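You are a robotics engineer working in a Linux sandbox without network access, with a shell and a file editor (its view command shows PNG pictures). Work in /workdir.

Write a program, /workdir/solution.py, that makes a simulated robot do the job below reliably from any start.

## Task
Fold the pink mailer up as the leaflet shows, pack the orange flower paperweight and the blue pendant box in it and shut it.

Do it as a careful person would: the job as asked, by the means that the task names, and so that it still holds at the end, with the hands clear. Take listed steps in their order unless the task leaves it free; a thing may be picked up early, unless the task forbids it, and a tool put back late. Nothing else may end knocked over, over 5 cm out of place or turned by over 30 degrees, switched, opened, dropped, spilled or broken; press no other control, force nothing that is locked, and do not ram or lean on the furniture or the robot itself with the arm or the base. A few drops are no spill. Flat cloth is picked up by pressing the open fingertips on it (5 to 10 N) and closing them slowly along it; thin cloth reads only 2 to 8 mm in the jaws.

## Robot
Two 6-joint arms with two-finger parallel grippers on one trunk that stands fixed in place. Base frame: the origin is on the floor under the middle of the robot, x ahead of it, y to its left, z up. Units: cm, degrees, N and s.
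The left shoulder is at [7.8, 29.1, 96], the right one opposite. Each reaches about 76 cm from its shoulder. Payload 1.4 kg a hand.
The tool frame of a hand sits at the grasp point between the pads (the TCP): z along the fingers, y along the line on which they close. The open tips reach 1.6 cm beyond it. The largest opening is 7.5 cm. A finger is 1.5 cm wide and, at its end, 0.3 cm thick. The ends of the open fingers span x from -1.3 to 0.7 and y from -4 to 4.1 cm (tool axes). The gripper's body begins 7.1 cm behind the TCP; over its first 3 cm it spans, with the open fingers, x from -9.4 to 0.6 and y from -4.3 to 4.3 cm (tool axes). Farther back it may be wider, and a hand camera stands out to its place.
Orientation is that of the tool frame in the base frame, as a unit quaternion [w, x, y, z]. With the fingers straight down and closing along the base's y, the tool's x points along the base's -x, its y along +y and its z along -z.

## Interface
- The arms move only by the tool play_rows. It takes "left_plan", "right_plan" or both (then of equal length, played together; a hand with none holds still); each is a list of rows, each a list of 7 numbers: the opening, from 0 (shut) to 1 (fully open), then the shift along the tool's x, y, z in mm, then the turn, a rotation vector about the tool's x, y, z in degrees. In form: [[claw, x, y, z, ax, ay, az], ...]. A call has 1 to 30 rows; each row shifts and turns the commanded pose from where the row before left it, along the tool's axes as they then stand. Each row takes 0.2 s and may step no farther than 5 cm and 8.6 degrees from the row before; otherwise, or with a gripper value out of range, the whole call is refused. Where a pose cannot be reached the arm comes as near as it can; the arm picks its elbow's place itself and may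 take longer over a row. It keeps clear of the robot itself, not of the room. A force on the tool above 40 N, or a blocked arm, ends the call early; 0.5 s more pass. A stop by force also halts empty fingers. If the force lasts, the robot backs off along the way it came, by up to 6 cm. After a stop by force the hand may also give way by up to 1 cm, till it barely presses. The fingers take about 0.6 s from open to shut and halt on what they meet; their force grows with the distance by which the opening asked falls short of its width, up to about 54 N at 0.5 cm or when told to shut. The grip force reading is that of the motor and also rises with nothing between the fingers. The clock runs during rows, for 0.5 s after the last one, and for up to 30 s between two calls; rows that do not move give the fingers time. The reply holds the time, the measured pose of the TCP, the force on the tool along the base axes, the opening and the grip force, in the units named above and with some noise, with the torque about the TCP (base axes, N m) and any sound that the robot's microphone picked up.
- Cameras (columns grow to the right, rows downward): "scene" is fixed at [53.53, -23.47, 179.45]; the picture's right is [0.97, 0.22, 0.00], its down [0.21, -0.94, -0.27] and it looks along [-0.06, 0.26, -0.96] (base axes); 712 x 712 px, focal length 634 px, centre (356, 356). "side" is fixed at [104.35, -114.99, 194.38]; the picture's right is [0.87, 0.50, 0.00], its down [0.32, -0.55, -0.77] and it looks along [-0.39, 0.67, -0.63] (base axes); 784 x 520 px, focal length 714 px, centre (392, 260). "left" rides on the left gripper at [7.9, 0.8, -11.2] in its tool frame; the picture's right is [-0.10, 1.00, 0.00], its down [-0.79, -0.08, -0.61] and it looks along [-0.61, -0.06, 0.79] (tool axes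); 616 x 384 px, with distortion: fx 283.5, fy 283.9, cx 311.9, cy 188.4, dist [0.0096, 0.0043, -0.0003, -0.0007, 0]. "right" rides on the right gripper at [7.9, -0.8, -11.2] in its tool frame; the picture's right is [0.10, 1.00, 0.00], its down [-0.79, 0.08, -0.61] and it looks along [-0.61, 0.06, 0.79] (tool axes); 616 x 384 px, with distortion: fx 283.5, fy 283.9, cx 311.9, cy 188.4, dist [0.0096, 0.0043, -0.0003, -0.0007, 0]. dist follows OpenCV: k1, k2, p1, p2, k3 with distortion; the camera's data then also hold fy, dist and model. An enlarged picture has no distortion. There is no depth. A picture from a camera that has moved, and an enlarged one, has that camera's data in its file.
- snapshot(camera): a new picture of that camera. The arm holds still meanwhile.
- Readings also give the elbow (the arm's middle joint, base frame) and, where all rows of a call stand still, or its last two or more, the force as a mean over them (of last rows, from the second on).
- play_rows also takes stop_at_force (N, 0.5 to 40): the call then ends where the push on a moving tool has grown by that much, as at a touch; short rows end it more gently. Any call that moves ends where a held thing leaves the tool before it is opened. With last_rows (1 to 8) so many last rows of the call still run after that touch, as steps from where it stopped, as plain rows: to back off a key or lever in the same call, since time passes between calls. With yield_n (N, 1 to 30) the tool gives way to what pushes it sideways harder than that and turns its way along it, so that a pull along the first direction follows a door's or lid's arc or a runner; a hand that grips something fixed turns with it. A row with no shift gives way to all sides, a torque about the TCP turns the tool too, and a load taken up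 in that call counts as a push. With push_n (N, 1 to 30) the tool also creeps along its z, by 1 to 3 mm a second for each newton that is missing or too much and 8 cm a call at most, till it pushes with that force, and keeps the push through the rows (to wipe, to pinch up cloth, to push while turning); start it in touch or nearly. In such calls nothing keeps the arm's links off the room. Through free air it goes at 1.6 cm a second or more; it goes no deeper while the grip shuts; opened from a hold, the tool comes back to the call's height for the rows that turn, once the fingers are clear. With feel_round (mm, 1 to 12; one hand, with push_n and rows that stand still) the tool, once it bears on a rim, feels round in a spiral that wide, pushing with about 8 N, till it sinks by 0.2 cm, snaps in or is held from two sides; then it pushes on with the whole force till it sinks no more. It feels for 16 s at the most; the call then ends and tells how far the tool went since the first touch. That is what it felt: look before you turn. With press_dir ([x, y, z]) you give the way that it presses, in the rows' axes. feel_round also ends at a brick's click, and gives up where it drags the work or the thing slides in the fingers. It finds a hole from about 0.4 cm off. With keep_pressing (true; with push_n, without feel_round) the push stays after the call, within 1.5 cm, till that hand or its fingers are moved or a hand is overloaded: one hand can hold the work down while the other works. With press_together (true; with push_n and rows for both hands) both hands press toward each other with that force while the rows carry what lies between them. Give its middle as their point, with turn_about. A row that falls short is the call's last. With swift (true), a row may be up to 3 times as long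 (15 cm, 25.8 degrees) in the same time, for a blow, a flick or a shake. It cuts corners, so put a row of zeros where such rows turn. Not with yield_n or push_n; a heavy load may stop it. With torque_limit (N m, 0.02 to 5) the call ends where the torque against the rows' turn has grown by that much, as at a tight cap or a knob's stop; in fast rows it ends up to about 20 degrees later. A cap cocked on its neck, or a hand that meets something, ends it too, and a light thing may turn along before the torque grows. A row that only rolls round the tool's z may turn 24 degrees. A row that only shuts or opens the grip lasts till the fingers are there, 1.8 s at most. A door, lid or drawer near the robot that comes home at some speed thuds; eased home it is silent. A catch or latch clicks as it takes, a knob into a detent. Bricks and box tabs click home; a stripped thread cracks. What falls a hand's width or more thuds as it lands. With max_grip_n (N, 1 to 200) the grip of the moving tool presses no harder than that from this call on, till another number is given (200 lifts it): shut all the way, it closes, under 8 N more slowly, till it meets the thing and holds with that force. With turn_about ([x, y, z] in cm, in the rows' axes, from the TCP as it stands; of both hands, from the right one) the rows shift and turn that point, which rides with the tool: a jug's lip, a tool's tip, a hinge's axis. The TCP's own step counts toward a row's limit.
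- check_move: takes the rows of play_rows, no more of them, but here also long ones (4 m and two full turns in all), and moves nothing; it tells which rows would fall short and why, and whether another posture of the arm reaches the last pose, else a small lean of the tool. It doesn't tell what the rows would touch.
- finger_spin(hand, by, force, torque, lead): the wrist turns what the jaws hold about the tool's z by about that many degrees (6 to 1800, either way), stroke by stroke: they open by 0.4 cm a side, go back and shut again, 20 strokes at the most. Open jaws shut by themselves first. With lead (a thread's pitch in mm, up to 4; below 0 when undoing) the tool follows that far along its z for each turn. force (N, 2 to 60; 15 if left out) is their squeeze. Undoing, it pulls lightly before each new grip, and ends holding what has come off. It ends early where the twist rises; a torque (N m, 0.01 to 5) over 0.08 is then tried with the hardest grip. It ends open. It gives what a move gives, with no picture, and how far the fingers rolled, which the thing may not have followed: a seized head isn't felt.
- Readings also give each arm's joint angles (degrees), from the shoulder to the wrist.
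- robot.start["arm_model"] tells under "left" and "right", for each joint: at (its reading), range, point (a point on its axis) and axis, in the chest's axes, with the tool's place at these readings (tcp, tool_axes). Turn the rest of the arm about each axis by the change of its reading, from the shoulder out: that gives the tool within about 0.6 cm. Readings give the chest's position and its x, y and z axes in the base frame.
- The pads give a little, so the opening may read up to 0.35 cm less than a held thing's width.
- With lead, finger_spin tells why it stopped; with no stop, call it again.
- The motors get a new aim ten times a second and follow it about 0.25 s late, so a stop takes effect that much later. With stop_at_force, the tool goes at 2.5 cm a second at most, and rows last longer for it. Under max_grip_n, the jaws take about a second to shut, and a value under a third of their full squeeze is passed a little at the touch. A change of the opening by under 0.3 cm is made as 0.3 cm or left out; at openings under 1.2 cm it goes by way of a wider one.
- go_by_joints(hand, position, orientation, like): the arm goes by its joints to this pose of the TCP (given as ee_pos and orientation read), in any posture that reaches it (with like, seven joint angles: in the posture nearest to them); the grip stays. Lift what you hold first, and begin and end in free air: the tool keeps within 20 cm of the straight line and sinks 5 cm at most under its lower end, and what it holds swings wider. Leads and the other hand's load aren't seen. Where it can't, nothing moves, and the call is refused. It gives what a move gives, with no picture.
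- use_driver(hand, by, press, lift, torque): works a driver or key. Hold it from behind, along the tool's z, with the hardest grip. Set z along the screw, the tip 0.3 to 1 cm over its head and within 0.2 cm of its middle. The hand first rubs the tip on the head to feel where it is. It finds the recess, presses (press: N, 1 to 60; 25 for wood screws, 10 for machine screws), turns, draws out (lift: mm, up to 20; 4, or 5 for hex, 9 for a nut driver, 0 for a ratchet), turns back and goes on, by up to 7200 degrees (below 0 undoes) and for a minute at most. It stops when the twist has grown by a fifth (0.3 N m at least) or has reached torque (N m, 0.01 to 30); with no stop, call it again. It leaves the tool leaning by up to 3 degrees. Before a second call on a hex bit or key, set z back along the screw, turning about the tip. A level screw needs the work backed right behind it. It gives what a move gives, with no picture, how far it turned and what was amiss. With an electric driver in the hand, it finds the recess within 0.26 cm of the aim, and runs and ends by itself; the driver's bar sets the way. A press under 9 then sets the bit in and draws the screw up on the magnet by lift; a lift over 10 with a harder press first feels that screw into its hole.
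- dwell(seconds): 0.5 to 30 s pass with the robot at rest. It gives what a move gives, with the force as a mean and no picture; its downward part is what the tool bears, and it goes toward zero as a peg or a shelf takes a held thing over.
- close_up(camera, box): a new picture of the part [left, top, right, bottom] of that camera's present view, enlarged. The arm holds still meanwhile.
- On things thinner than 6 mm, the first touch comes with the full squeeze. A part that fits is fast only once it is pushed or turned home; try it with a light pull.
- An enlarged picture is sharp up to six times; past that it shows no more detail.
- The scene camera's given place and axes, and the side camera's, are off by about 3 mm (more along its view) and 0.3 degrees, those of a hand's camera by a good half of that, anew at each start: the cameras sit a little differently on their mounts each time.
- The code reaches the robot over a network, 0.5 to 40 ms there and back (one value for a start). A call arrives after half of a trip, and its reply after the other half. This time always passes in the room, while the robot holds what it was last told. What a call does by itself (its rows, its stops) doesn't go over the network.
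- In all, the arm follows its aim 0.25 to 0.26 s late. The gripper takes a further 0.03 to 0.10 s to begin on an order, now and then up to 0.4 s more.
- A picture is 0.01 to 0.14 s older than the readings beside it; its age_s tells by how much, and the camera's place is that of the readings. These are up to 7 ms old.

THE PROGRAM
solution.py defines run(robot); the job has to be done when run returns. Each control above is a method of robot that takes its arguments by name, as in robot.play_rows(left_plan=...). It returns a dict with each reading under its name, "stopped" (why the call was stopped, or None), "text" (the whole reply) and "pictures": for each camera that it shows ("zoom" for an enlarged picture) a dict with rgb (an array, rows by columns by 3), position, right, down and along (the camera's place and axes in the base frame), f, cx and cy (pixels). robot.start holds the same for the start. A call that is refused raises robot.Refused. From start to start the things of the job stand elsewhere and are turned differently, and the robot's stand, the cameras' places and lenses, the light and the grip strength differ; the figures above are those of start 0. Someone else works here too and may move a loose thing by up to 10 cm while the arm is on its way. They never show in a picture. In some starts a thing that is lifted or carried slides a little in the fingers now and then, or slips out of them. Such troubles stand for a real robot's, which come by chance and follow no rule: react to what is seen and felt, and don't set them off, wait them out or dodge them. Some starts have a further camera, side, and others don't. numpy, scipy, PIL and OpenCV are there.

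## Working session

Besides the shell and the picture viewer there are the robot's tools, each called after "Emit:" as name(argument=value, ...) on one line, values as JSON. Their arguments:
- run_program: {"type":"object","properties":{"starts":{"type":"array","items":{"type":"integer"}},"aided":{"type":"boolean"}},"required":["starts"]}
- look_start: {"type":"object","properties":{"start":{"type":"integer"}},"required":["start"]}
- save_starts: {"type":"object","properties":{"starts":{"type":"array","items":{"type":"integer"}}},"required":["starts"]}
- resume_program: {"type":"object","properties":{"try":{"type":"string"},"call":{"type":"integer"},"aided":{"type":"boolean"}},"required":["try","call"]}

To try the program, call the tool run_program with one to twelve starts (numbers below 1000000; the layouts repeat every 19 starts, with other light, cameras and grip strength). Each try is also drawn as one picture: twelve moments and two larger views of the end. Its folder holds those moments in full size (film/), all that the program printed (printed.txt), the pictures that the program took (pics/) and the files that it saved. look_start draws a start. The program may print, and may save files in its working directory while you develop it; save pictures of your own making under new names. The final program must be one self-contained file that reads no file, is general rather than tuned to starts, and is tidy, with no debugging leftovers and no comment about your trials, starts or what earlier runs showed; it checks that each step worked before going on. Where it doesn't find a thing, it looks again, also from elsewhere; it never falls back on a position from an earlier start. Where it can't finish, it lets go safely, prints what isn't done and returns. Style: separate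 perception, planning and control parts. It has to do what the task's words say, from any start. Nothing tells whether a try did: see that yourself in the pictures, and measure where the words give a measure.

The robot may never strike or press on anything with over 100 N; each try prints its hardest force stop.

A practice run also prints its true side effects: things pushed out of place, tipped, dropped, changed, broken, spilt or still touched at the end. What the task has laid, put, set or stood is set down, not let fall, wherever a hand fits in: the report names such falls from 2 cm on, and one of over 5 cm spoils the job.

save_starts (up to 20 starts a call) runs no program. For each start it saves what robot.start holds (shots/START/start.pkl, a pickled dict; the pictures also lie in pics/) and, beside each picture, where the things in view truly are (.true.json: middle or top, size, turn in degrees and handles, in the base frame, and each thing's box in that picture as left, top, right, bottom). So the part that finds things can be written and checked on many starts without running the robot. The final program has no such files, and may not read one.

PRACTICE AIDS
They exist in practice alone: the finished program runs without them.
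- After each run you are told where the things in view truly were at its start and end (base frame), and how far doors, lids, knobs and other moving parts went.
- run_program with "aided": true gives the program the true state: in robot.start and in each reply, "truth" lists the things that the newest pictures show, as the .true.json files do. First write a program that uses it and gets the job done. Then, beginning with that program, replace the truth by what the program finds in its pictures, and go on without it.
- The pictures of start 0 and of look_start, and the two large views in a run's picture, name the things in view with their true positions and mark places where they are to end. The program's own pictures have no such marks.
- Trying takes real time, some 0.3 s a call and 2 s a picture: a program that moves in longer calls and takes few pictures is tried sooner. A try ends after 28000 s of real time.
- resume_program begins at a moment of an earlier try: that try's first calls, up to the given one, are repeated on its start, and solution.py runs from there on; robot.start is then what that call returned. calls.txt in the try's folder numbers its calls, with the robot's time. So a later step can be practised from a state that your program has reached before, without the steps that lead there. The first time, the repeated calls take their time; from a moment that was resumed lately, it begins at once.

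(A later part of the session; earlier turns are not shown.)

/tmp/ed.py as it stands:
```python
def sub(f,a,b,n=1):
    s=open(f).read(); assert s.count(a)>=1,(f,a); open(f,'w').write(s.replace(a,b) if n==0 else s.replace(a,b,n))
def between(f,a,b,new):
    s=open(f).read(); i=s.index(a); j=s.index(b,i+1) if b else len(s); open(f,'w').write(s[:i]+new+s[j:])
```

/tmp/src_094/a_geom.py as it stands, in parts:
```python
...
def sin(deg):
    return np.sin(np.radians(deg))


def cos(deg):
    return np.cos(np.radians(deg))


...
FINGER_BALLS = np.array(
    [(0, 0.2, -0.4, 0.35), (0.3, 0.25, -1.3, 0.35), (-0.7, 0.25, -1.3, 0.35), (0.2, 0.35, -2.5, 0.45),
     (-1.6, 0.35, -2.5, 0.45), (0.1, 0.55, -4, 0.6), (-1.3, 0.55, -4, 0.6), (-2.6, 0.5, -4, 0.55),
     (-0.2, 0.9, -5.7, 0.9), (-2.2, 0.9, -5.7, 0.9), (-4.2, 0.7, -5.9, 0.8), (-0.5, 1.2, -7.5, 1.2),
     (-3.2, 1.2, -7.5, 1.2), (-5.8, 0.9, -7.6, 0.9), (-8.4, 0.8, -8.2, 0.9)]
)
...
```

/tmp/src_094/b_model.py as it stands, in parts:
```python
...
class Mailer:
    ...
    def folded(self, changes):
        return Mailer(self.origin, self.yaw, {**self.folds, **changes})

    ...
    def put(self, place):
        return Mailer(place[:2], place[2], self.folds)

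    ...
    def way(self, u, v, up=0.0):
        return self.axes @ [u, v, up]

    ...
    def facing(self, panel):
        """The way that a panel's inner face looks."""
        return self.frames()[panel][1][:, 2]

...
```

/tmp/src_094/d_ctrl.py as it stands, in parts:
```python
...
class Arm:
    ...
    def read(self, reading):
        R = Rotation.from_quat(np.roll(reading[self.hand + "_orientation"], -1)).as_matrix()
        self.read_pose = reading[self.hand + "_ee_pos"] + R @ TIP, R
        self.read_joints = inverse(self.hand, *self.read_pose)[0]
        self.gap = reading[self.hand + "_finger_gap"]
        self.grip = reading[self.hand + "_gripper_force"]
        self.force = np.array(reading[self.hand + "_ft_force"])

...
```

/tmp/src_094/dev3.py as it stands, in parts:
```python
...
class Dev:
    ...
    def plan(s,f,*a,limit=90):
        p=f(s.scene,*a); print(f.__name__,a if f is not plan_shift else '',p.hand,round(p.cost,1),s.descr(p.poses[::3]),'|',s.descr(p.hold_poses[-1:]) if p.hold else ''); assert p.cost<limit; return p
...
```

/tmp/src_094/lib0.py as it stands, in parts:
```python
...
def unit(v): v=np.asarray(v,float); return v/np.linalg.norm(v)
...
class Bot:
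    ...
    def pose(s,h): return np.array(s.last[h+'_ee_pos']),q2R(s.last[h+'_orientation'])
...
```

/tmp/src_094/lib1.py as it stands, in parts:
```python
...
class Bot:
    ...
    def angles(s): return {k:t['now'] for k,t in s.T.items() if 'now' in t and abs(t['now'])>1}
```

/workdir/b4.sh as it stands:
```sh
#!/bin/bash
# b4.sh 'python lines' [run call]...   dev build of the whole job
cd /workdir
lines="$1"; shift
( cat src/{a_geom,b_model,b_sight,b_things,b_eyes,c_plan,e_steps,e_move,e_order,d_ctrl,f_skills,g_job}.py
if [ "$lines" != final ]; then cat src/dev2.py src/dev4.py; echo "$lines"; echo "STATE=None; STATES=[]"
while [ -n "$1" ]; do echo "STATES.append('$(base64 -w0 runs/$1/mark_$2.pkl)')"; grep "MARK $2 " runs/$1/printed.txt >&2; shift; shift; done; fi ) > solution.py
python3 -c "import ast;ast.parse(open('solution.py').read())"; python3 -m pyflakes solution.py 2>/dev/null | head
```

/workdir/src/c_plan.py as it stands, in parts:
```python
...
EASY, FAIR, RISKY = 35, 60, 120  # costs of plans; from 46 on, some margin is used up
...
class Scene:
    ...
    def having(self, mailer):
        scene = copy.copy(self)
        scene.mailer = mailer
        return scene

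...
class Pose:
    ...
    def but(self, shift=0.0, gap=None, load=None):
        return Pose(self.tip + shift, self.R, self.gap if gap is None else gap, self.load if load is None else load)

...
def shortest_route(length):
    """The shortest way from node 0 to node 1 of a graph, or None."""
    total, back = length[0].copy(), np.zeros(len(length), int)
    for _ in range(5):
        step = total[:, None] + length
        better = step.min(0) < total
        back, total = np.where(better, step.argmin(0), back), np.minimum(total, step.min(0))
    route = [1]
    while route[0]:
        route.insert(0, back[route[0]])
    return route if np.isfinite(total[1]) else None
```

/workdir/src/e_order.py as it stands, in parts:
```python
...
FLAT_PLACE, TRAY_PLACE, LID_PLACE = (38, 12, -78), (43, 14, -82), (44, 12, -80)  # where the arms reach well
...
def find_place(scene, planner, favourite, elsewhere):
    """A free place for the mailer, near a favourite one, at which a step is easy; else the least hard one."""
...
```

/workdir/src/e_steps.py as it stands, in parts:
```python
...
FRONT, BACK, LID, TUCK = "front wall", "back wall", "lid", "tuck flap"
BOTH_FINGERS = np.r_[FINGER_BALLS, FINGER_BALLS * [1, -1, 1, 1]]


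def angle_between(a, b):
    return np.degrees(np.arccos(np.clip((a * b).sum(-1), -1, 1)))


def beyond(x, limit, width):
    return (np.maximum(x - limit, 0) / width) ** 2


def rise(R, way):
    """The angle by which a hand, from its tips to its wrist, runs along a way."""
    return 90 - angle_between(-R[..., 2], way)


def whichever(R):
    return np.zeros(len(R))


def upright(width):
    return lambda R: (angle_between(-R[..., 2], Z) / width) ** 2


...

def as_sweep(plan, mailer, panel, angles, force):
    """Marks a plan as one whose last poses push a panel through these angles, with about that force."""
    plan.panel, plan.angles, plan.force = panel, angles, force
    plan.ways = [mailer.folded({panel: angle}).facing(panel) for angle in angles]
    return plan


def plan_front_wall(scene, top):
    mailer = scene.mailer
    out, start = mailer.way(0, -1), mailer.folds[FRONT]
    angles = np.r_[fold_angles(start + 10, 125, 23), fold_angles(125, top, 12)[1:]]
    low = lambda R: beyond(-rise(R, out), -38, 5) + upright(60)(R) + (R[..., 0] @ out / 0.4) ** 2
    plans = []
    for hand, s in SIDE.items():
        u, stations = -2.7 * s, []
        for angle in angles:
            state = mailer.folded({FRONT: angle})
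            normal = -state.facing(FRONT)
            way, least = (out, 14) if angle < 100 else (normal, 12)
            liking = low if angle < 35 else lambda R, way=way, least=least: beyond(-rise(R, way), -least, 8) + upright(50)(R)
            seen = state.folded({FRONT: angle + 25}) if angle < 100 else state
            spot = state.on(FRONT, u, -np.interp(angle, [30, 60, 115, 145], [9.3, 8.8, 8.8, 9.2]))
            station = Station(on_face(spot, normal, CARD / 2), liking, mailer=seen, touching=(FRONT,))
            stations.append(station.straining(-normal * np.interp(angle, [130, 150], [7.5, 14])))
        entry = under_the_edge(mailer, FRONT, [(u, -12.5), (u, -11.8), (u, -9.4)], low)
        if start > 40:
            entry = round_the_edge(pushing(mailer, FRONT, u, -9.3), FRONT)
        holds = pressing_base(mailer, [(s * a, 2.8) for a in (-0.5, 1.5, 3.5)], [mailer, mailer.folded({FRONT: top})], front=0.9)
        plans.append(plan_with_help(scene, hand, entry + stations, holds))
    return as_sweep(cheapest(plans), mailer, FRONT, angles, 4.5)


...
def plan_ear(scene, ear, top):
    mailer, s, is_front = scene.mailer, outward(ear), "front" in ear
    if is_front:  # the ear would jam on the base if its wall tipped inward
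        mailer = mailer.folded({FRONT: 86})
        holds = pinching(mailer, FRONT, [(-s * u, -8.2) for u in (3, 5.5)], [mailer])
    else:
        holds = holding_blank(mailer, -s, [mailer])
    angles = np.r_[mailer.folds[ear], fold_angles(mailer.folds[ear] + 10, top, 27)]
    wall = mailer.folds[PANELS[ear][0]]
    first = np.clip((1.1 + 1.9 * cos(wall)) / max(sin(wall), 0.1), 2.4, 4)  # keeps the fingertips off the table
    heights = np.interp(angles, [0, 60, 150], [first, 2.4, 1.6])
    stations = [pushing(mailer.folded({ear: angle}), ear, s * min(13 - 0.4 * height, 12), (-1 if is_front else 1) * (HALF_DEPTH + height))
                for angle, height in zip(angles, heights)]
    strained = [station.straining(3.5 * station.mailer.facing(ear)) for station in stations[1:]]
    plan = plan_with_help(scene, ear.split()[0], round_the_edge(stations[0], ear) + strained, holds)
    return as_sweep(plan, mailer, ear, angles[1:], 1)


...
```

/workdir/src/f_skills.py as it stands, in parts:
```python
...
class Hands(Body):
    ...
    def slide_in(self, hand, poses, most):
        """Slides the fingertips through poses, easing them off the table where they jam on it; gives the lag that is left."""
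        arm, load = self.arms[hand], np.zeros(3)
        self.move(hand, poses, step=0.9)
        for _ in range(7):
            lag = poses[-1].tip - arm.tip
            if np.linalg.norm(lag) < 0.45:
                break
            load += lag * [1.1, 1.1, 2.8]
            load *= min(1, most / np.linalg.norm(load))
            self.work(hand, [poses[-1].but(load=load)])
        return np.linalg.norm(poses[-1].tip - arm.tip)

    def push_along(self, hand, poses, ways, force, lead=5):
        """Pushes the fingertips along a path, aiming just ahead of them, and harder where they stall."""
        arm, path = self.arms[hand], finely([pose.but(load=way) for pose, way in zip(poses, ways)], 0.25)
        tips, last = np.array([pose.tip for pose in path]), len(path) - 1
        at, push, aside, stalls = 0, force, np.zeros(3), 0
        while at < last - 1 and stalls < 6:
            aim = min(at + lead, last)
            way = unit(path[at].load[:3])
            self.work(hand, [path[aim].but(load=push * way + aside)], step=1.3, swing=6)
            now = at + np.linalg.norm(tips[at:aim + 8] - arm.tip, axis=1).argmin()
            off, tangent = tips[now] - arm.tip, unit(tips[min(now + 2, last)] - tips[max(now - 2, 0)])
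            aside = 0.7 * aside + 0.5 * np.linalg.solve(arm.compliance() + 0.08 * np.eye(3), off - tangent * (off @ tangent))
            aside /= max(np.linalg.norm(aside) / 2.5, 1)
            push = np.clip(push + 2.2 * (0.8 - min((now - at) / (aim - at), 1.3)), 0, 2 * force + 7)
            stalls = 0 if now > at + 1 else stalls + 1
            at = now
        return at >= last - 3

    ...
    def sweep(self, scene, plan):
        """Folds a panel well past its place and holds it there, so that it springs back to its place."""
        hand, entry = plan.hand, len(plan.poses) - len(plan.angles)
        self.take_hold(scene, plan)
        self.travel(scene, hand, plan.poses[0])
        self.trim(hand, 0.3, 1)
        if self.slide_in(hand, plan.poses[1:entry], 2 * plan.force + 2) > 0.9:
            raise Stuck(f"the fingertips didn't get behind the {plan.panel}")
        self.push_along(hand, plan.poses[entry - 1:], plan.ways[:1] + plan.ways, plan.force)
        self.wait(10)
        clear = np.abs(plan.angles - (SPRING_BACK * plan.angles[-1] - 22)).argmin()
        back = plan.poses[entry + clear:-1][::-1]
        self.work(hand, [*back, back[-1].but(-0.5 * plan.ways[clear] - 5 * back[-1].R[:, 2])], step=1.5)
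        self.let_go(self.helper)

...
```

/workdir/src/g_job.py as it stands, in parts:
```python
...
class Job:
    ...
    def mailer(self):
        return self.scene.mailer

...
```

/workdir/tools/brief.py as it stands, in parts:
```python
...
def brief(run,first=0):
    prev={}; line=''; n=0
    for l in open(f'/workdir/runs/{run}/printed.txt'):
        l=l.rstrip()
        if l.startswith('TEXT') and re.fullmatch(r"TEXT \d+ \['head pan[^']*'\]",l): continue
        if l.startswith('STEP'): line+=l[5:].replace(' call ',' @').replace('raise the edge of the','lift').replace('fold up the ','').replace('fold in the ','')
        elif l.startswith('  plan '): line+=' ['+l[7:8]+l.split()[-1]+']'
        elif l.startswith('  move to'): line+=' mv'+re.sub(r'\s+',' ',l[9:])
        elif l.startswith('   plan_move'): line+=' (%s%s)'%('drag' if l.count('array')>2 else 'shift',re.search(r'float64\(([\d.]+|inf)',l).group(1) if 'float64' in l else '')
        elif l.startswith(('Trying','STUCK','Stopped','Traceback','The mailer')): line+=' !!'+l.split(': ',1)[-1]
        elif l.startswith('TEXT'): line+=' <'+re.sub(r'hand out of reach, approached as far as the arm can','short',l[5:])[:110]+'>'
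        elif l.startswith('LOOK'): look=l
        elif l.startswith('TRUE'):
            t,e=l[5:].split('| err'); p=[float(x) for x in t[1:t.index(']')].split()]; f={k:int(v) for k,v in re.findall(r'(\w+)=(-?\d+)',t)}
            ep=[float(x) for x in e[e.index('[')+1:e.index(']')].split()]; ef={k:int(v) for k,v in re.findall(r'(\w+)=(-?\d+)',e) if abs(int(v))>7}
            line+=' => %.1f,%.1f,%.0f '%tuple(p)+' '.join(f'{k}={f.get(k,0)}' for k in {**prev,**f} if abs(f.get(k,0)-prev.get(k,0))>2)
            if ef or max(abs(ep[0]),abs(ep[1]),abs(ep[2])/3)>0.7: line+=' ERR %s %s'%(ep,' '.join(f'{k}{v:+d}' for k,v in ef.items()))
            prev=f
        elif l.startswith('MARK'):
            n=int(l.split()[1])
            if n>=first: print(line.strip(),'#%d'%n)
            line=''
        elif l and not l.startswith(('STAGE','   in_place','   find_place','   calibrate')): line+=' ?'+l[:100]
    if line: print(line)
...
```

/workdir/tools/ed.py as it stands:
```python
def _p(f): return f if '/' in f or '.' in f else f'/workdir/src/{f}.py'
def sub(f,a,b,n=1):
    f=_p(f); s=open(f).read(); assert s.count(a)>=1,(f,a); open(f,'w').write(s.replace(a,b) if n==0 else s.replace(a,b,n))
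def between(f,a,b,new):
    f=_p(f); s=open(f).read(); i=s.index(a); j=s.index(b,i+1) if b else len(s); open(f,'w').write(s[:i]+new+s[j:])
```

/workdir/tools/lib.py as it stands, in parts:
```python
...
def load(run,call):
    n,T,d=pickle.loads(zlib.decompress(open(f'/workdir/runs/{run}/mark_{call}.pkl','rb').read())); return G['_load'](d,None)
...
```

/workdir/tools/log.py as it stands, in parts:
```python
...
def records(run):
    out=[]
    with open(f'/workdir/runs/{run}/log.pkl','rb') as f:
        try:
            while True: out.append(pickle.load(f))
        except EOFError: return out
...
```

Emit:
resume_program(try="094_start55", call=155, aided=true)

```text
start 55: the program ran to its end; ended at 418 s after 97 calls; force stops 0; side effects: none; picture: runs/096_start55/film.png
truly, at the start (base frame, cm): pink mailer middle [38.3, 10.7, 74.1], turned -7.0 degrees; orange flower paperweight middle [60.4, -5.4, 76.2], turned 138.0 degrees; pink mailer inside top [38.4, 11.1, 74.3], turned -7.0 degrees; blue pendant box middle [53.4, -13.3, 76.1], turned 143.0 degrees; pink mailer left back ear middle [28.6, 19.6, 74.1], turned to 0.0 degrees (shut 90.0, open 0.0); pink mailer left outer wall middle [26.9, 12.1, 74.1], turned to -0.0 degrees (shut 90.0, open 0.0); pink mailer left wall top middle [24.0, 12.5, 74.1], turned to -0.0 degrees (shut 90.0, open 0.0); pink mailer left inner wall middle [21.1, 12.8, 74.1], turned to -0.0 degrees (shut 90.0, open 0.0); pink mailer back wall middle [39.3, 18.5, 74.1], turned to -0.0 degrees (shut 90.0, open 0.0); pink mailer left lid wing middle [30.6, 27.3, 74.1], turned to 0.0 degrees (shut 90.0, open 0.0); pink mailer left front ear middle [26.8, 4.4, 74.1], turned to -0.0 degrees (shut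 90.0, open 0.0); pink mailer lid middle [40.2, 26.1, 74.1], turned to -0.0 degrees (shut 90.0, open 0.0); pink mailer front wall middle [37.4, 3.0, 74.1], turned to 0.0 degrees (shut 90.0, open 0.0); pink mailer tuck flap middle [41.0, 33.3, 74.1], turned to -0.0 degrees (shut 90.0, open 0.0); pink mailer right back ear middle [49.9, 17.1, 74.1], turned to 0.0 degrees (shut 90.0, open 0.0); pink mailer right outer wall middle [49.8, 9.4, 74.1], turned to -0.0 degrees (shut 90.0, open 0.0)
truly, at the end (base frame, cm): pink mailer middle [33.5, 10.6, 74.1], turned -66.0 degrees; orange flower paperweight middle [60.4, -5.4, 76.2], turned 138.0 degrees; pink mailer inside top [33.8, 10.7, 74.3], turned -66.0 degrees; blue pendant box middle [53.4, -13.3, 76.1], turned 143.0 degrees; pink mailer left lid wing middle [41.7, 24.8, 80.5], turned to 0.0 degrees (shut 90.0, open 0.0); pink mailer left back ear middle [35.6, 23.3, 75.7], turned to 0.1 degrees (shut 90.0, open 0.0); pink mailer left inner wall middle [26.4, 26.4, 74.3], turned to -0.0 degrees (shut 90.0, open 0.0); pink mailer left wall top middle [27.5, 23.8, 74.2], turned to -0.0 degrees (shut 90.0, open 0.0); pink mailer tuck flap middle [50.8, 18.3, 85.0], turned to -0.0 degrees (shut 90.0, open 0.0); pink mailer left front ear middle [23.4, 17.1, 76.8], turned to -43.1 degrees (shut 90.0, open 0.0); pink mailer left outer wall middle [28.8, 21.0, 74.2], turned to 0.8 degrees (shut 90.0, open 0.0); pink mailer lid middle [45.6, 16.0, 80.5], turned to -0.1 degrees (shut 90.0, open 0.0); pink mailer back wall middle [40.1, 13.5, 75.8], turned to 38.1 degrees (shut 90.0, open 0.0); mailer leaflet middle [57.9, 38.9, 87.3], turned -49.0 degrees; pink mailer front wall middle [29.0, 8.5, 76.8], turned to 94.3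 degrees (shut 90.0, open 0.0); pink mailer right lid wing middle [49.6, 7.2, 80.5], turned to 0.4 degrees (shut 90.0, open 0.0)
truly, parts that move: pink mailer left back ear turns from 90 (shut) to 0 (open) degrees: 0 at the start, 0 to 0.1 on the way, 0.1 at the end; pink mailer left outer wall turns from 90 (shut) to 0 (open) degrees: -0 at the start, -0 to 1.2 on the way, 0.8 at the end; pink mailer left wall top turns from 90 (shut) to 0 (open) degrees: -0 at the start, -0 to -0 on the way, -0 at the end; pink mailer left inner wall turns from 90 (shut) to 0 (open) degrees: -0 at the start, -0 to -0 on the way, -0 at the end; pink mailer back wall turns from 90 (shut) to 0 (open) degrees: -0 at the start, -0.1 to 73.9 on the way, 38.1 at the end; pink mailer left lid wing turns from 90 (shut) to 0 (open) degrees: 0 at the start, 0 to 0 on the way, 0 at the end; pink mailer left front ear turns from 90 (shut) to 0 (open) degrees: -0 at the start, -76.5 to -0 on the way, -43.1 at the end; pink mailer lid turns from 90 (shut) to 0 (open) degrees: -0 at the start, -0.1 to 0.5 on the way, -0.1 at the end
STAGE fold up the back wall
STEP fold up the back wall call 155
  plan right 29
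   in_place [-0.01  0.02  0.01] 0.94 291
LOOK [ 33.45  10.61 -67.24] FW=95 BW=26 RFE=-43 RBE=33 RLW=-1 LFE=-43 LBE=-1 cpu 4.0
TRUE [ 33.5  10.4 -67. ] FW=94 BW=26 RFE=-43 RBE=33 LFE=-43 | err [-0.05  0.21 -0.24] 
MARK 211  stage 3 t 0 real 436
STEP fold up the back wall call 211
  plan right 17
   in_place [-0.01 -0.01  0.05] 0.92 279
LOOK [ 33.42  10.72 -65.9 ] FW=94 BW=38 RFE=-44 RBE=33 LFE=-43 LOW=1 cpu 3.9
TRUE [ 33.5  10.6 -66. ] FW=94 BW=38 RFE=-43 RBE=33 LFE=-43 | err [-0.08  0.12  0.1 ] 
MARK 252  stage 3 t 0 real 546
```

```bash
cd /workdir && python3 tools/log.py 095_start50 108 190 r | grep -v "travel$" | grep -E "slide|sweep \||sweep>trim|push_along" | cut -c1-150; python3 tools/log.py 096_start55 156 250 r | grep -E "pinch>set_jaws|turn_pinched" | cut -c1-170
```

```text
109 sweep>trim |R 2.5,-12.9,2.7 lag 0.2,0.4,0.2 ld 0,0,0 f -1,2,-4 g 0.00/39
110 sweep>slide_in |R 2.7,-10.7,0.5 lag -0.0,1.3,0.4 ld 0,0,0 f -3,12,-13 g 0.00/39
111 slide_in>work |R 2.8,-10.7,0.5 lag -0.1,1.3,0.4 ld -0,1,1 f -5,10,-4 g 0.00/39
112 slide_in>work |R 2.9,-10.7,0.5 lag -0.2,1.3,0.4 ld -0,3,2 f -3,11,0 g 0.00/39
113 slide_in>work |R 2.9,-10.6,0.6 lag -0.2,1.2,0.4 ld -0,4,3 f -4,12,1 g 0.00/39
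114 slide_in>work |R 3.0,-10.5,0.6 lag -0.3,1.1,0.3 ld -1,6,4 f -4,14,1 g 0.00/39
115 slide_in>work |R 3.0,-10.5,0.6 lag -0.3,1.1,0.3 ld -1,7,5 f -4,16,1 g 0.00/40
116 slide_in>work |R 3.0,-10.4,0.7 lag -0.3,1.0,0.3 ld -1,8,6 f -4,16,2 g 0.00/39
117 slide_in>work |R 3.0,-10.4,0.7 lag -0.3,1.0,0.2 ld -1,9,7 f -4,19,2 g 0.00/39
133 sweep>trim |R 2.7,-12.8,2.8 lag 0.0,0.3,0.2 ld 0,0,0 f -0,4,-2 g 0.00/40
134 sweep>slide_in |R 2.8,-10.6,0.5 lag -0.1,1.2,0.4 ld 0,0,0 f -4,13,-12 g 0.00/41
135 slide_in>work |R 2.9,-10.6,0.5 lag -0.2,1.2,0.4 ld -0,1,1 f -4,11,-5 g 0.00/40
136 slide_in>work |R 3.0,-10.5,0.5 lag -0.3,1.1,0.4 ld -0,3,2 f -4,9,2 g 0.00/41
137 slide_in>work |R 3.0,-10.5,0.6 lag -0.3,1.1,0.3 ld -1,4,3 f -3,10,2 g 0.00/41
138 slide_in>work |R 3.0,-10.4,0.6 lag -0.3,1.0,0.3 ld -1,5,4 f -4,11,2 g 0.00/41
139 slide_in>work |R 3.0,-10.4,0.7 lag -0.3,1.0,0.2 ld -1,6,5 f -5,14,2 g 0.00/41
140 slide_in>work |R 3.0,-10.2,1.0 lag -0.3,0.8,-0.0 ld -2,7,6 f -5,15,0 g 0.00/41
141 slide_in>work |R 3.0,-10.2,1.0 lag -0.3,0.8,-0.1 ld -2,8,6 f -7,16,1 g 0.00/40
142 push_along>work |R 3.0,-10.2,1.6 lag -0.3,1.3,0.2 ld 0,2,4 f -3,10,2 g 0.00/40
143 push_along>work |R 3.0,-10.1,1.8 lag -0.3,1.4,0.2 ld -1,4,3 f -4,14,-2 g 0.00/41
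144 push_along>work |R 3.0,-9.8,2.4 lag -0.3,1.4,-0.1 ld -1,5,4 f -3,17,-5 g 0.00/41
145 push_along>work |R 3.0,-9.5,2.8 lag -0.3,1.2,-0.3 ld -1,5,5 f -4,18,-6 g 0.00/41
146 push_along>work |R 3.0,-9.1,3.2 lag -0.3,1.2,-0.4 ld -1,7,5 f -3,21,-8 g 0.00/41
147 push_along>work |R 2.9,-4.2,5.5 lag -0.2,-3.1,-2.3 ld -1,8,4 f -1,7,0 g 0.00/40
148 push_along>work |R 3.4,2.0,7.8 lag -0.7,-6.7,-3.9 ld -0,9,-2 f 1,7,-0 g 0.00/40
149 push_along>work |R 3.4,-1.6,2.2 lag -0.7,-0.5,0.5 ld -0,6,-7 f 1,0,-3 g 0.00/41
176 sweep>trim |R 2.6,-12.6,2.9 lag 0.1,0.1,0.0 ld 0,0,0 f -2,1,-4 g 0.00/41
177 sweep>slide_in |R 2.9,-9.5,1.1 lag -0.2,0.1,-0.1 ld 0,0,0 f -0,5,-3 g 0.00/41
178 push_along>work |R 3.2,-6.7,3.5 lag -0.5,-2.0,-1.6 ld -0,3,3 f -0,2,6 g 0.00/40
179 push_along>work |R 2.4,-5.1,4.6 lag 0.3,-1.4,-1.1 ld -0,3,2 f -1,4,5 g 0.00/41
180 push_along>work |R 2.9,-3.9,3.6 lag -0.2,0.0,-0.0 ld -0,4,-2 f -0,9,-3 g 0.00/41
181 push_along>work |R 2.9,-3.3,3.2 lag -0.2,0.5,0.1 ld -0,3,-2 f -1,3,-7 g 0.00/40
182 push_along>work |R 2.9,-2.9,2.9 lag -0.2,0.6,0.1 ld -0,2,-2 f -0,4,-9 g 0.00/41
183 push_along>work |R 2.9,-2.8,2.7 lag -0.2,0.8,-0.1 ld -0,3,-2 f -0,16,-10 g 0.00/41
184 push_along>work |R 2.8,-2.6,2.5 lag -0.1,0.9,-0.2 ld -0,3,-3 f -1,17,-14 g 0.00/41
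185 push_along>work |R 2.8,-2.5,2.3 lag -0.1,0.9,-0.2 ld -0,3,-4 f 1,19,-14 g 0.00/40
186 push_along>work |R 2.8,-2.4,2.2 lag -0.1,1.0,-0.4 ld -0,4,-5 f -1,20,-18 g 0.00/41
187 push_along>work |R 2.9,-2.3,1.9 lag -0.2,0.8,-0.1 ld -0,5,-6 f -1,18,-16 g 0.00/41
188 push_along>work |R 2.8,-2.2,1.7 lag -0.1,0.8,0.1 ld -0,5,-8 f -2,10,-14 g 0.00/41
164 pinch>set_jaws |R 38.4,-18.0,27.8 lag 0.2,0.4,0.2 ld 0,0,0 f -2,-2,-1 g 7.51/0 || 0.3,0.2,0 t0 
173 pinch>set_jaws |R 9.8,7.6,1.5 lag -0.1,-0.2,-0.1 ld 0,0,0 f -1,7,-2 g 0.22/52 || 0.2,0.1,0 t0 RBE=48
175 turn_pinched>work |R 9.6,6.3,3.3 lag 0.1,-0.8,-0.6 ld 0,0,-3 f 4,-7,0 g 0.26/55 || 0.1,0.0,1 t5 FW=99 BW=32 RBE=51
177 turn_pinched>wait |R 9.6,6.3,3.4 lag 0.1,-0.8,-0.6 ld 0,0,-3 f 4,-7,1 g 0.26/54 || 0.1,0.0,2 t5 
179 turn_pinched>work |R 9.5,7.5,2.1 lag 0.2,-0.8,0.2 ld 0,0,-3 f 4,6,-2 g 0.22/53 || 0.1,0.1,2 t0 FW=94 BW=18
181 turn_pinched>let_go |R 9.7,7.0,1.9 lag -0.1,-0.4,0.3 ld 0,0,0 f 1,-0,3 g 3.33/0 || 0.1,0.1,2 t0 BW=15 RBE=30
183 turn_pinched>let_go |R 12.9,5.7,5.0 lag -0.2,-0.1,0.5 ld 0,0,0 f 1,-7,3 g 3.33/0 || 0.1,0.1,2 t0 RBE=28
190 pinch>set_jaws |R 10.1,7.1,2.9 lag -0.1,-0.5,-0.4 ld 0,0,0 f -0,11,-2 g 0.22/58 || 0.1,0.1,2 t0 RBE=50
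192 turn_pinched>work |R 9.8,4.6,3.7 lag 0.1,-1.0,-1.2 ld 0,0,-3 f 2,-7,2 g 0.55/58 || -0.0,0.2,3 t4 FW=98 BW=52 RBE=59
194 turn_pinched>wait |R 9.8,4.6,3.6 lag 0.1,-1.0,-1.1 ld 0,0,-3 f 1,-5,1 g 0.59/58 || 0.1,0.1,3 t3 BW=54
196 turn_pinched>work |R 9.8,5.7,3.3 lag 0.1,-0.9,-0.4 ld 0,0,-3 f 2,3,-3 g 0.30/58 || -0.0,0.2,4 t1 FW=94 BW=44 RBE=54
198 turn_pinched>let_go |R 10.1,5.5,3.1 lag -0.1,-0.7,-0.2 ld 0,0,0 f 0,1,4 g 4.29/0 || -0.2,0.0,3 t0 BW=26 RBE=34
200 turn_pinched>let_go |R 13.0,3.4,5.7 lag -0.3,-0.4,0.3 ld 0,0,0 f 0,-6,2 g 4.29/0 || -0.2,0.0,3 t0 
220 pinch>set_jaws |R 38.4,-19.3,28.4 lag -0.2,0.3,-0.3 ld 0,0,0 f 1,-0,3 g 7.51/0 || 0.2,-0.0,0 t0 
231 pinch>set_jaws |R 10.1,6.9,2.9 lag -0.1,-0.5,-0.3 ld 0,0,0 f -0,1,-2 g 0.18/58 || 0.2,-0.0,0 t0 RBE=49
233 turn_pinched>work |R 10.1,4.1,3.3 lag -0.1,-0.6,-0.8 ld 0,0,-3 f 1,-6,1 g 0.30/58 || 0.2,-0.0,0 t1 BW=72 RBE=52
235 turn_pinched>wait |R 10.0,4.1,3.3 lag 0.0,-0.6,-0.8 ld 0,0,-3 f -1,-5,1 g 0.30/58 || 0.2,-0.1,0 t1 
237 turn_pinched>work |R 10.0,5.6,3.2 lag 0.0,-0.6,-0.3 ld 0,0,-3 f 2,6,-3 g 0.22/58 || 0.0,0.0,1 t0 BW=55 RBE=50
239 turn_pinched>let_go |R 10.0,5.3,3.3 lag -0.0,-0.4,-0.3 ld 0,0,0 f 1,2,3 g 4.51/0 || 0.0,0.0,1 t0 BW=38 RBE=33
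241 turn_pinched>let_go |R 13.0,3.4,5.8 lag -0.2,0.0,0.4 ld 0,0,0 f 1,-6,2 g 4.51/0 || 0.0,0.0,1 t0 
```

```bash
cd /workdir && grep -n "FINGER_BALLS\b.*=" -A3 src/a_geom.py | head -8; ./py <<'EOF'
import glob,re,numpy as np,os,subprocess
from log import records
for run in sorted(glob.glob('runs/089_*')+glob.glob('runs/09[45]_*')):
    run=os.path.basename(run); out=[]; R=records(run)
    for i,r in enumerate(R):
        if r['chain'] in (['sweep'],['sweep','slide_in']):
            h=[k for k in r['kw'] if k.endswith('_plan')][0][:-5]; x=r['arms'][h]
            p=r['place']; c,s=np.cos(np.radians(p[2])),np.sin(np.radians(p[2])); A=np.array([[c,-s,0],[s,c,0],[0,0,1]])
            a=(x['aim']-np.r_[p[:2],74])@A
            if abs(a[1]+9.4)>0.1 or abs(a[0])>3: continue
            l=(x['aim']-x['tip'])@A; M=A.T@x['R']
            out.append('%s lag%.1f,%.1f lean%.0f side%.0f xv%.2f'%(h[0],l[1],l[2],np.degrees(np.arcsin(M[1,2])),np.degrees(np.arcsin(M[0,2])),M[1,0]))
    print(run[-2:],' | '.join(out[:4]))
EOF
```

```text
164:FINGER_BALLS = np.array(
165-    [(0, 0.2, -0.4, 0.35), (0.3, 0.25, -1.3, 0.35), (-0.7, 0.25, -1.3, 0.35), (0.2, 0.35, -2.5, 0.45),
166-     (-1.6, 0.35, -2.5, 0.45), (0.1, 0.55, -4, 0.6), (-1.3, 0.55, -4, 0.6), (-2.6, 0.5, -4, 0.55),
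167-     (-0.2, 0.9, -5.7, 0.9), (-2.2, 0.9, -5.7, 0.9), (-4.2, 0.7, -5.9, 0.8), (-0.5, 1.2, -7.5, 1.2),
38 r lag0.8,0.2 lean41 side-19 xv-0.26
39 r lag1.1,0.3 lean34 side-29 xv-0.27 | r lag-0.2,-0.2 lean36 side-28 xv-0.26
40 r lag1.0,0.4 lean37 side-10 xv-0.05
41 r lag0.3,0.3 lean35 side-28 xv0.16
42 r lag0.7,-0.2 lean22 side-9 xv0.03
43 r lag1.2,0.5 lean32 side-19 xv-0.69 | r lag0.9,0.3 lean33 side-19 xv-0.68
44 l lag0.8,0.3 lean26 side27 xv-0.11
45 r lag1.0,0.4 lean34 side-28 xv-0.26
46 r lag0.3,-0.0 lean35 side-28 xv-0.26
48 r lag1.2,0.1 lean26 side-36 xv-0.70 | r lag2.0,0.2 lean25 side-37 xv-0.73
47 r lag0.4,-0.1 lean30 side-9 xv0.04
49 r lag1.0,0.4 lean32 side-20 xv-0.09 | r lag0.0,-0.0 lean39 side-10 xv-0.06
50 r lag1.4,0.5 lean34 side-28 xv-0.64 | r lag1.3,0.4 lean34 side-28 xv-0.64 | r lag1.4,0.4 lean26 side-36 xv-0.70 | r lag1.4,0.4 lean26 side-36 xv-0.70
51 r lag0.9,0.3 lean25 side-27 xv-0.35
52 r lag0.9,0.2 lean26 side-36 xv-0.69
53 r lag1.2,0.4 lean32 side-19 xv-0.35 | r lag0.7,0.5 lean39 side-0 xv0.39
54 r lag0.8,0.3 lean26 side-36 xv-0.30
55 r lag0.5,0.2 lean40 side-0 xv0.00
56 r lag0.9,0.4 lean34 side-28 xv-0.26 | r lag0.1,0.1 lean36 side-28 xv-0.26
62 r lag1.2,0.3 lean26 side-36 xv-0.70 | r lag0.3,0.3 lean33 side-19 xv0.10
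64 r lag0.6,-0.0 lean30 side-9 xv0.05
50 r lag1.3,0.4 lean34 side-27 xv-0.64 | r lag1.2,0.4 lean34 side-28 xv-0.64 | r lag0.1,-0.1 lean36 side-27 xv-0.27
```

```bash
cd /workdir && ./py <<'EOF'
from ed import *
sub('e_steps','''def whichever(R):''','''def wedge(R, way):
    """The same for whichever of the fingers' two edges runs along it less: the straight one, or the one that flares."""
    return np.minimum(rise(R, way), 90 - angle_between(-R[..., 2] * cos(FLARE) - R[..., 0] * sin(FLARE), way) + 4)


def whichever(R):''')
sub('e_steps','''BOTH_FINGERS = np.r_[FINGER_BALLS, FINGER_BALLS * [1, -1, 1, 1]]
''','''BOTH_FINGERS, FLARE = np.r_[FINGER_BALLS, FINGER_BALLS * [1, -1, 1, 1]], 30
''')
sub('e_steps','low = lambda R: beyond(-rise(R, out), -38, 5) + upright(60)(R) + (R[..., 0] @ out / 0.4) ** 2','low = lambda R: beyond(-wedge(R, out), -38, 5) + upright(60)(R) + (R[..., 0] @ out / 0.6) ** 2')
sub('e_steps','least=least: beyond(-rise(R, way), -least, 8)','least=least: beyond(-wedge(R, way), -least, 8)')
EOF
cat > /tmp/fw.py <<'EOF'
from lib import *
import time,sys
for run,call in [('094_start50',81),('094_start50',101),('094_start53',78),('094_start56',154),('094_start62',None),('089_start48',None),('089_start43',None),('094_start52',None),('094_start47',None),('094_start54',None),('094_start51',None)]:
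    if call is None:
        t=open(f'runs/{run}/printed.txt').read(); call=int(re.search(r'STEP fold up the front wall call (\d+)',t).group(1))
    job=load(run,call); scene=job.scene; f=lambda s:plan_front_wall(s,157); p=f(scene); c0=p.cost; place=scene.mailer.place; t=time.time()
    if p.cost>EASY:
        place=find_place(scene,f,FLAT_PLACE,False); scene=scene.having(scene.mailer.put(place)); p=f(scene)
    M=scene.mailer.axes.T@p.poses[2].R
    print(run,call,job.scene.mailer.place.round(),round(c0),place.round(),p.hand,round(p.cost),'lean %.0f xv %.2f wedge %.0f'%(np.degrees(np.arcsin(M[1,2])),M[1,0],wedge(p.poses[2].R,scene.mailer.way(0,-1))),'t%.0f'%(time.time()-t),flush=True)
EOF
./b4.sh '' ; ./py 570 < /tmp/fw.py
```

```text
094_start50 81 [ 32.  11. -56.] 41 [ 30   9 -38] right 25 lean 27 xv 0.34 wedge 27 t23
094_start50 101 [ 30.   9. -41.] 34 [ 30.   9. -41.] right 34 lean 18 xv -0.07 wedge 18 t0
094_start53 78 [ 30.  14. -19.] 11 [ 30.  14. -19.] right 11 lean 32 xv 0.42 wedge 32 t0
094_start56 154 [ 40.  13. -79.] 29 [ 40.  13. -79.] right 29 lean 25 xv 0.07 wedge 25 t0
094_start62 164 [ 31.  21. -59.] 488 [ 30  15 -46] right 38 lean 18 xv -0.07 wedge 18 t10
089_start48 109 [ 31.  12. -52.] 40 [ 30   6 -38] right 17 lean 34 xv 0.32 wedge 34 t19
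089_start43 91 [  31.   19. -127.] 48 [ 34  15 -38] right 18 lean 27 xv 0.12 wedge 27 t14
094_start52 94 [ 30.  18. -44.] 38 [ 30  18 -46] right 39 lean 18 xv -0.07 wedge 18 t10
094_start47 88 [ 41.  21. -86.] 27 [ 41.  21. -86.] right 27 lean 30 xv 0.04 wedge 30 t0
094_start54 88 [ 26.  11. -44.] 423 [ 34  12 -54] right 28 lean 27 xv -0.12 wedge 24 t26
094_start51 88 [ 36.  20. -65.] 33 [ 36.  20. -65.] right 33 lean 36 xv -0.26 wedge 26 t0
```

```bash
cd /workdir && ./py <<'EOF'
from ed import *
between('e_steps','def as_sweep(','def plan_front_wall(','''def as_sweep(plan, mailer, panel, angles, force, limits):
    """Marks a plan as one whose last poses push a panel through these angles: with that force at first, and up to the limits."""
    plan.panel, plan.angles, plan.force = panel, angles, force
    plan.pushes = [limit * mailer.folded({panel: angle}).facing(panel) for angle, limit in zip(angles, limits)]
    return plan


''')
sub('e_steps','mailer, FRONT, angles, 4.5)','mailer, FRONT, angles, 3, np.interp(angles, [90, 125], [6, 16]))')
sub('e_steps','mailer, ear, angles[1:], 1)','mailer, ear, angles[1:], 1, np.full(len(angles) - 1, 9))')
sub('f_skills','def push_along(self, hand, poses, ways, force, lead=5):','def push_along(self, hand, poses, pushes, force, lead=5):')
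sub('f_skills','just ahead of them, and harder where they stall."""','just ahead of them, and harder, up to the given pushes, where they stall."""')
sub('f_skills','[pose.but(load=way) for pose, way in zip(poses, ways)]','[pose.but(load=push) for pose, push in zip(poses, pushes)]')
sub('f_skills','1.3)), 0, 2 * force + 7)','1.3)), 0, np.linalg.norm(path[now].load))')
sub('f_skills','plan.ways[:1] + plan.ways, plan.force)','plan.pushes[:1] + plan.pushes, plan.force)')
sub('f_skills','-0.5 * plan.ways[clear]','-0.5 * unit(plan.pushes[clear])')
sub('f_skills','2 * plan.force + 2) > 0.9:','2 * plan.force + 2) > 1.6:')
sub('f_skills','        for _ in range(7):\n            lag = poses[-1]','        for _ in range(5):\n            lag = poses[-1]')
EOF
./b4.sh 'UNTIL=0' && python3 tools/off2.py 9 | tail -1 && python3 tools/dry.py 9; tail -3 /tmp/dry_9.txt | cut -c1-100; ./b4.sh ''; rm -rf /tmp/src_097; cp -r src /tmp/src_097
```

```text
cpu 15.9
  tip the lid left 6  cpu 0
  shut the lid left 0  cpu 0
END 9 cpu 35
```

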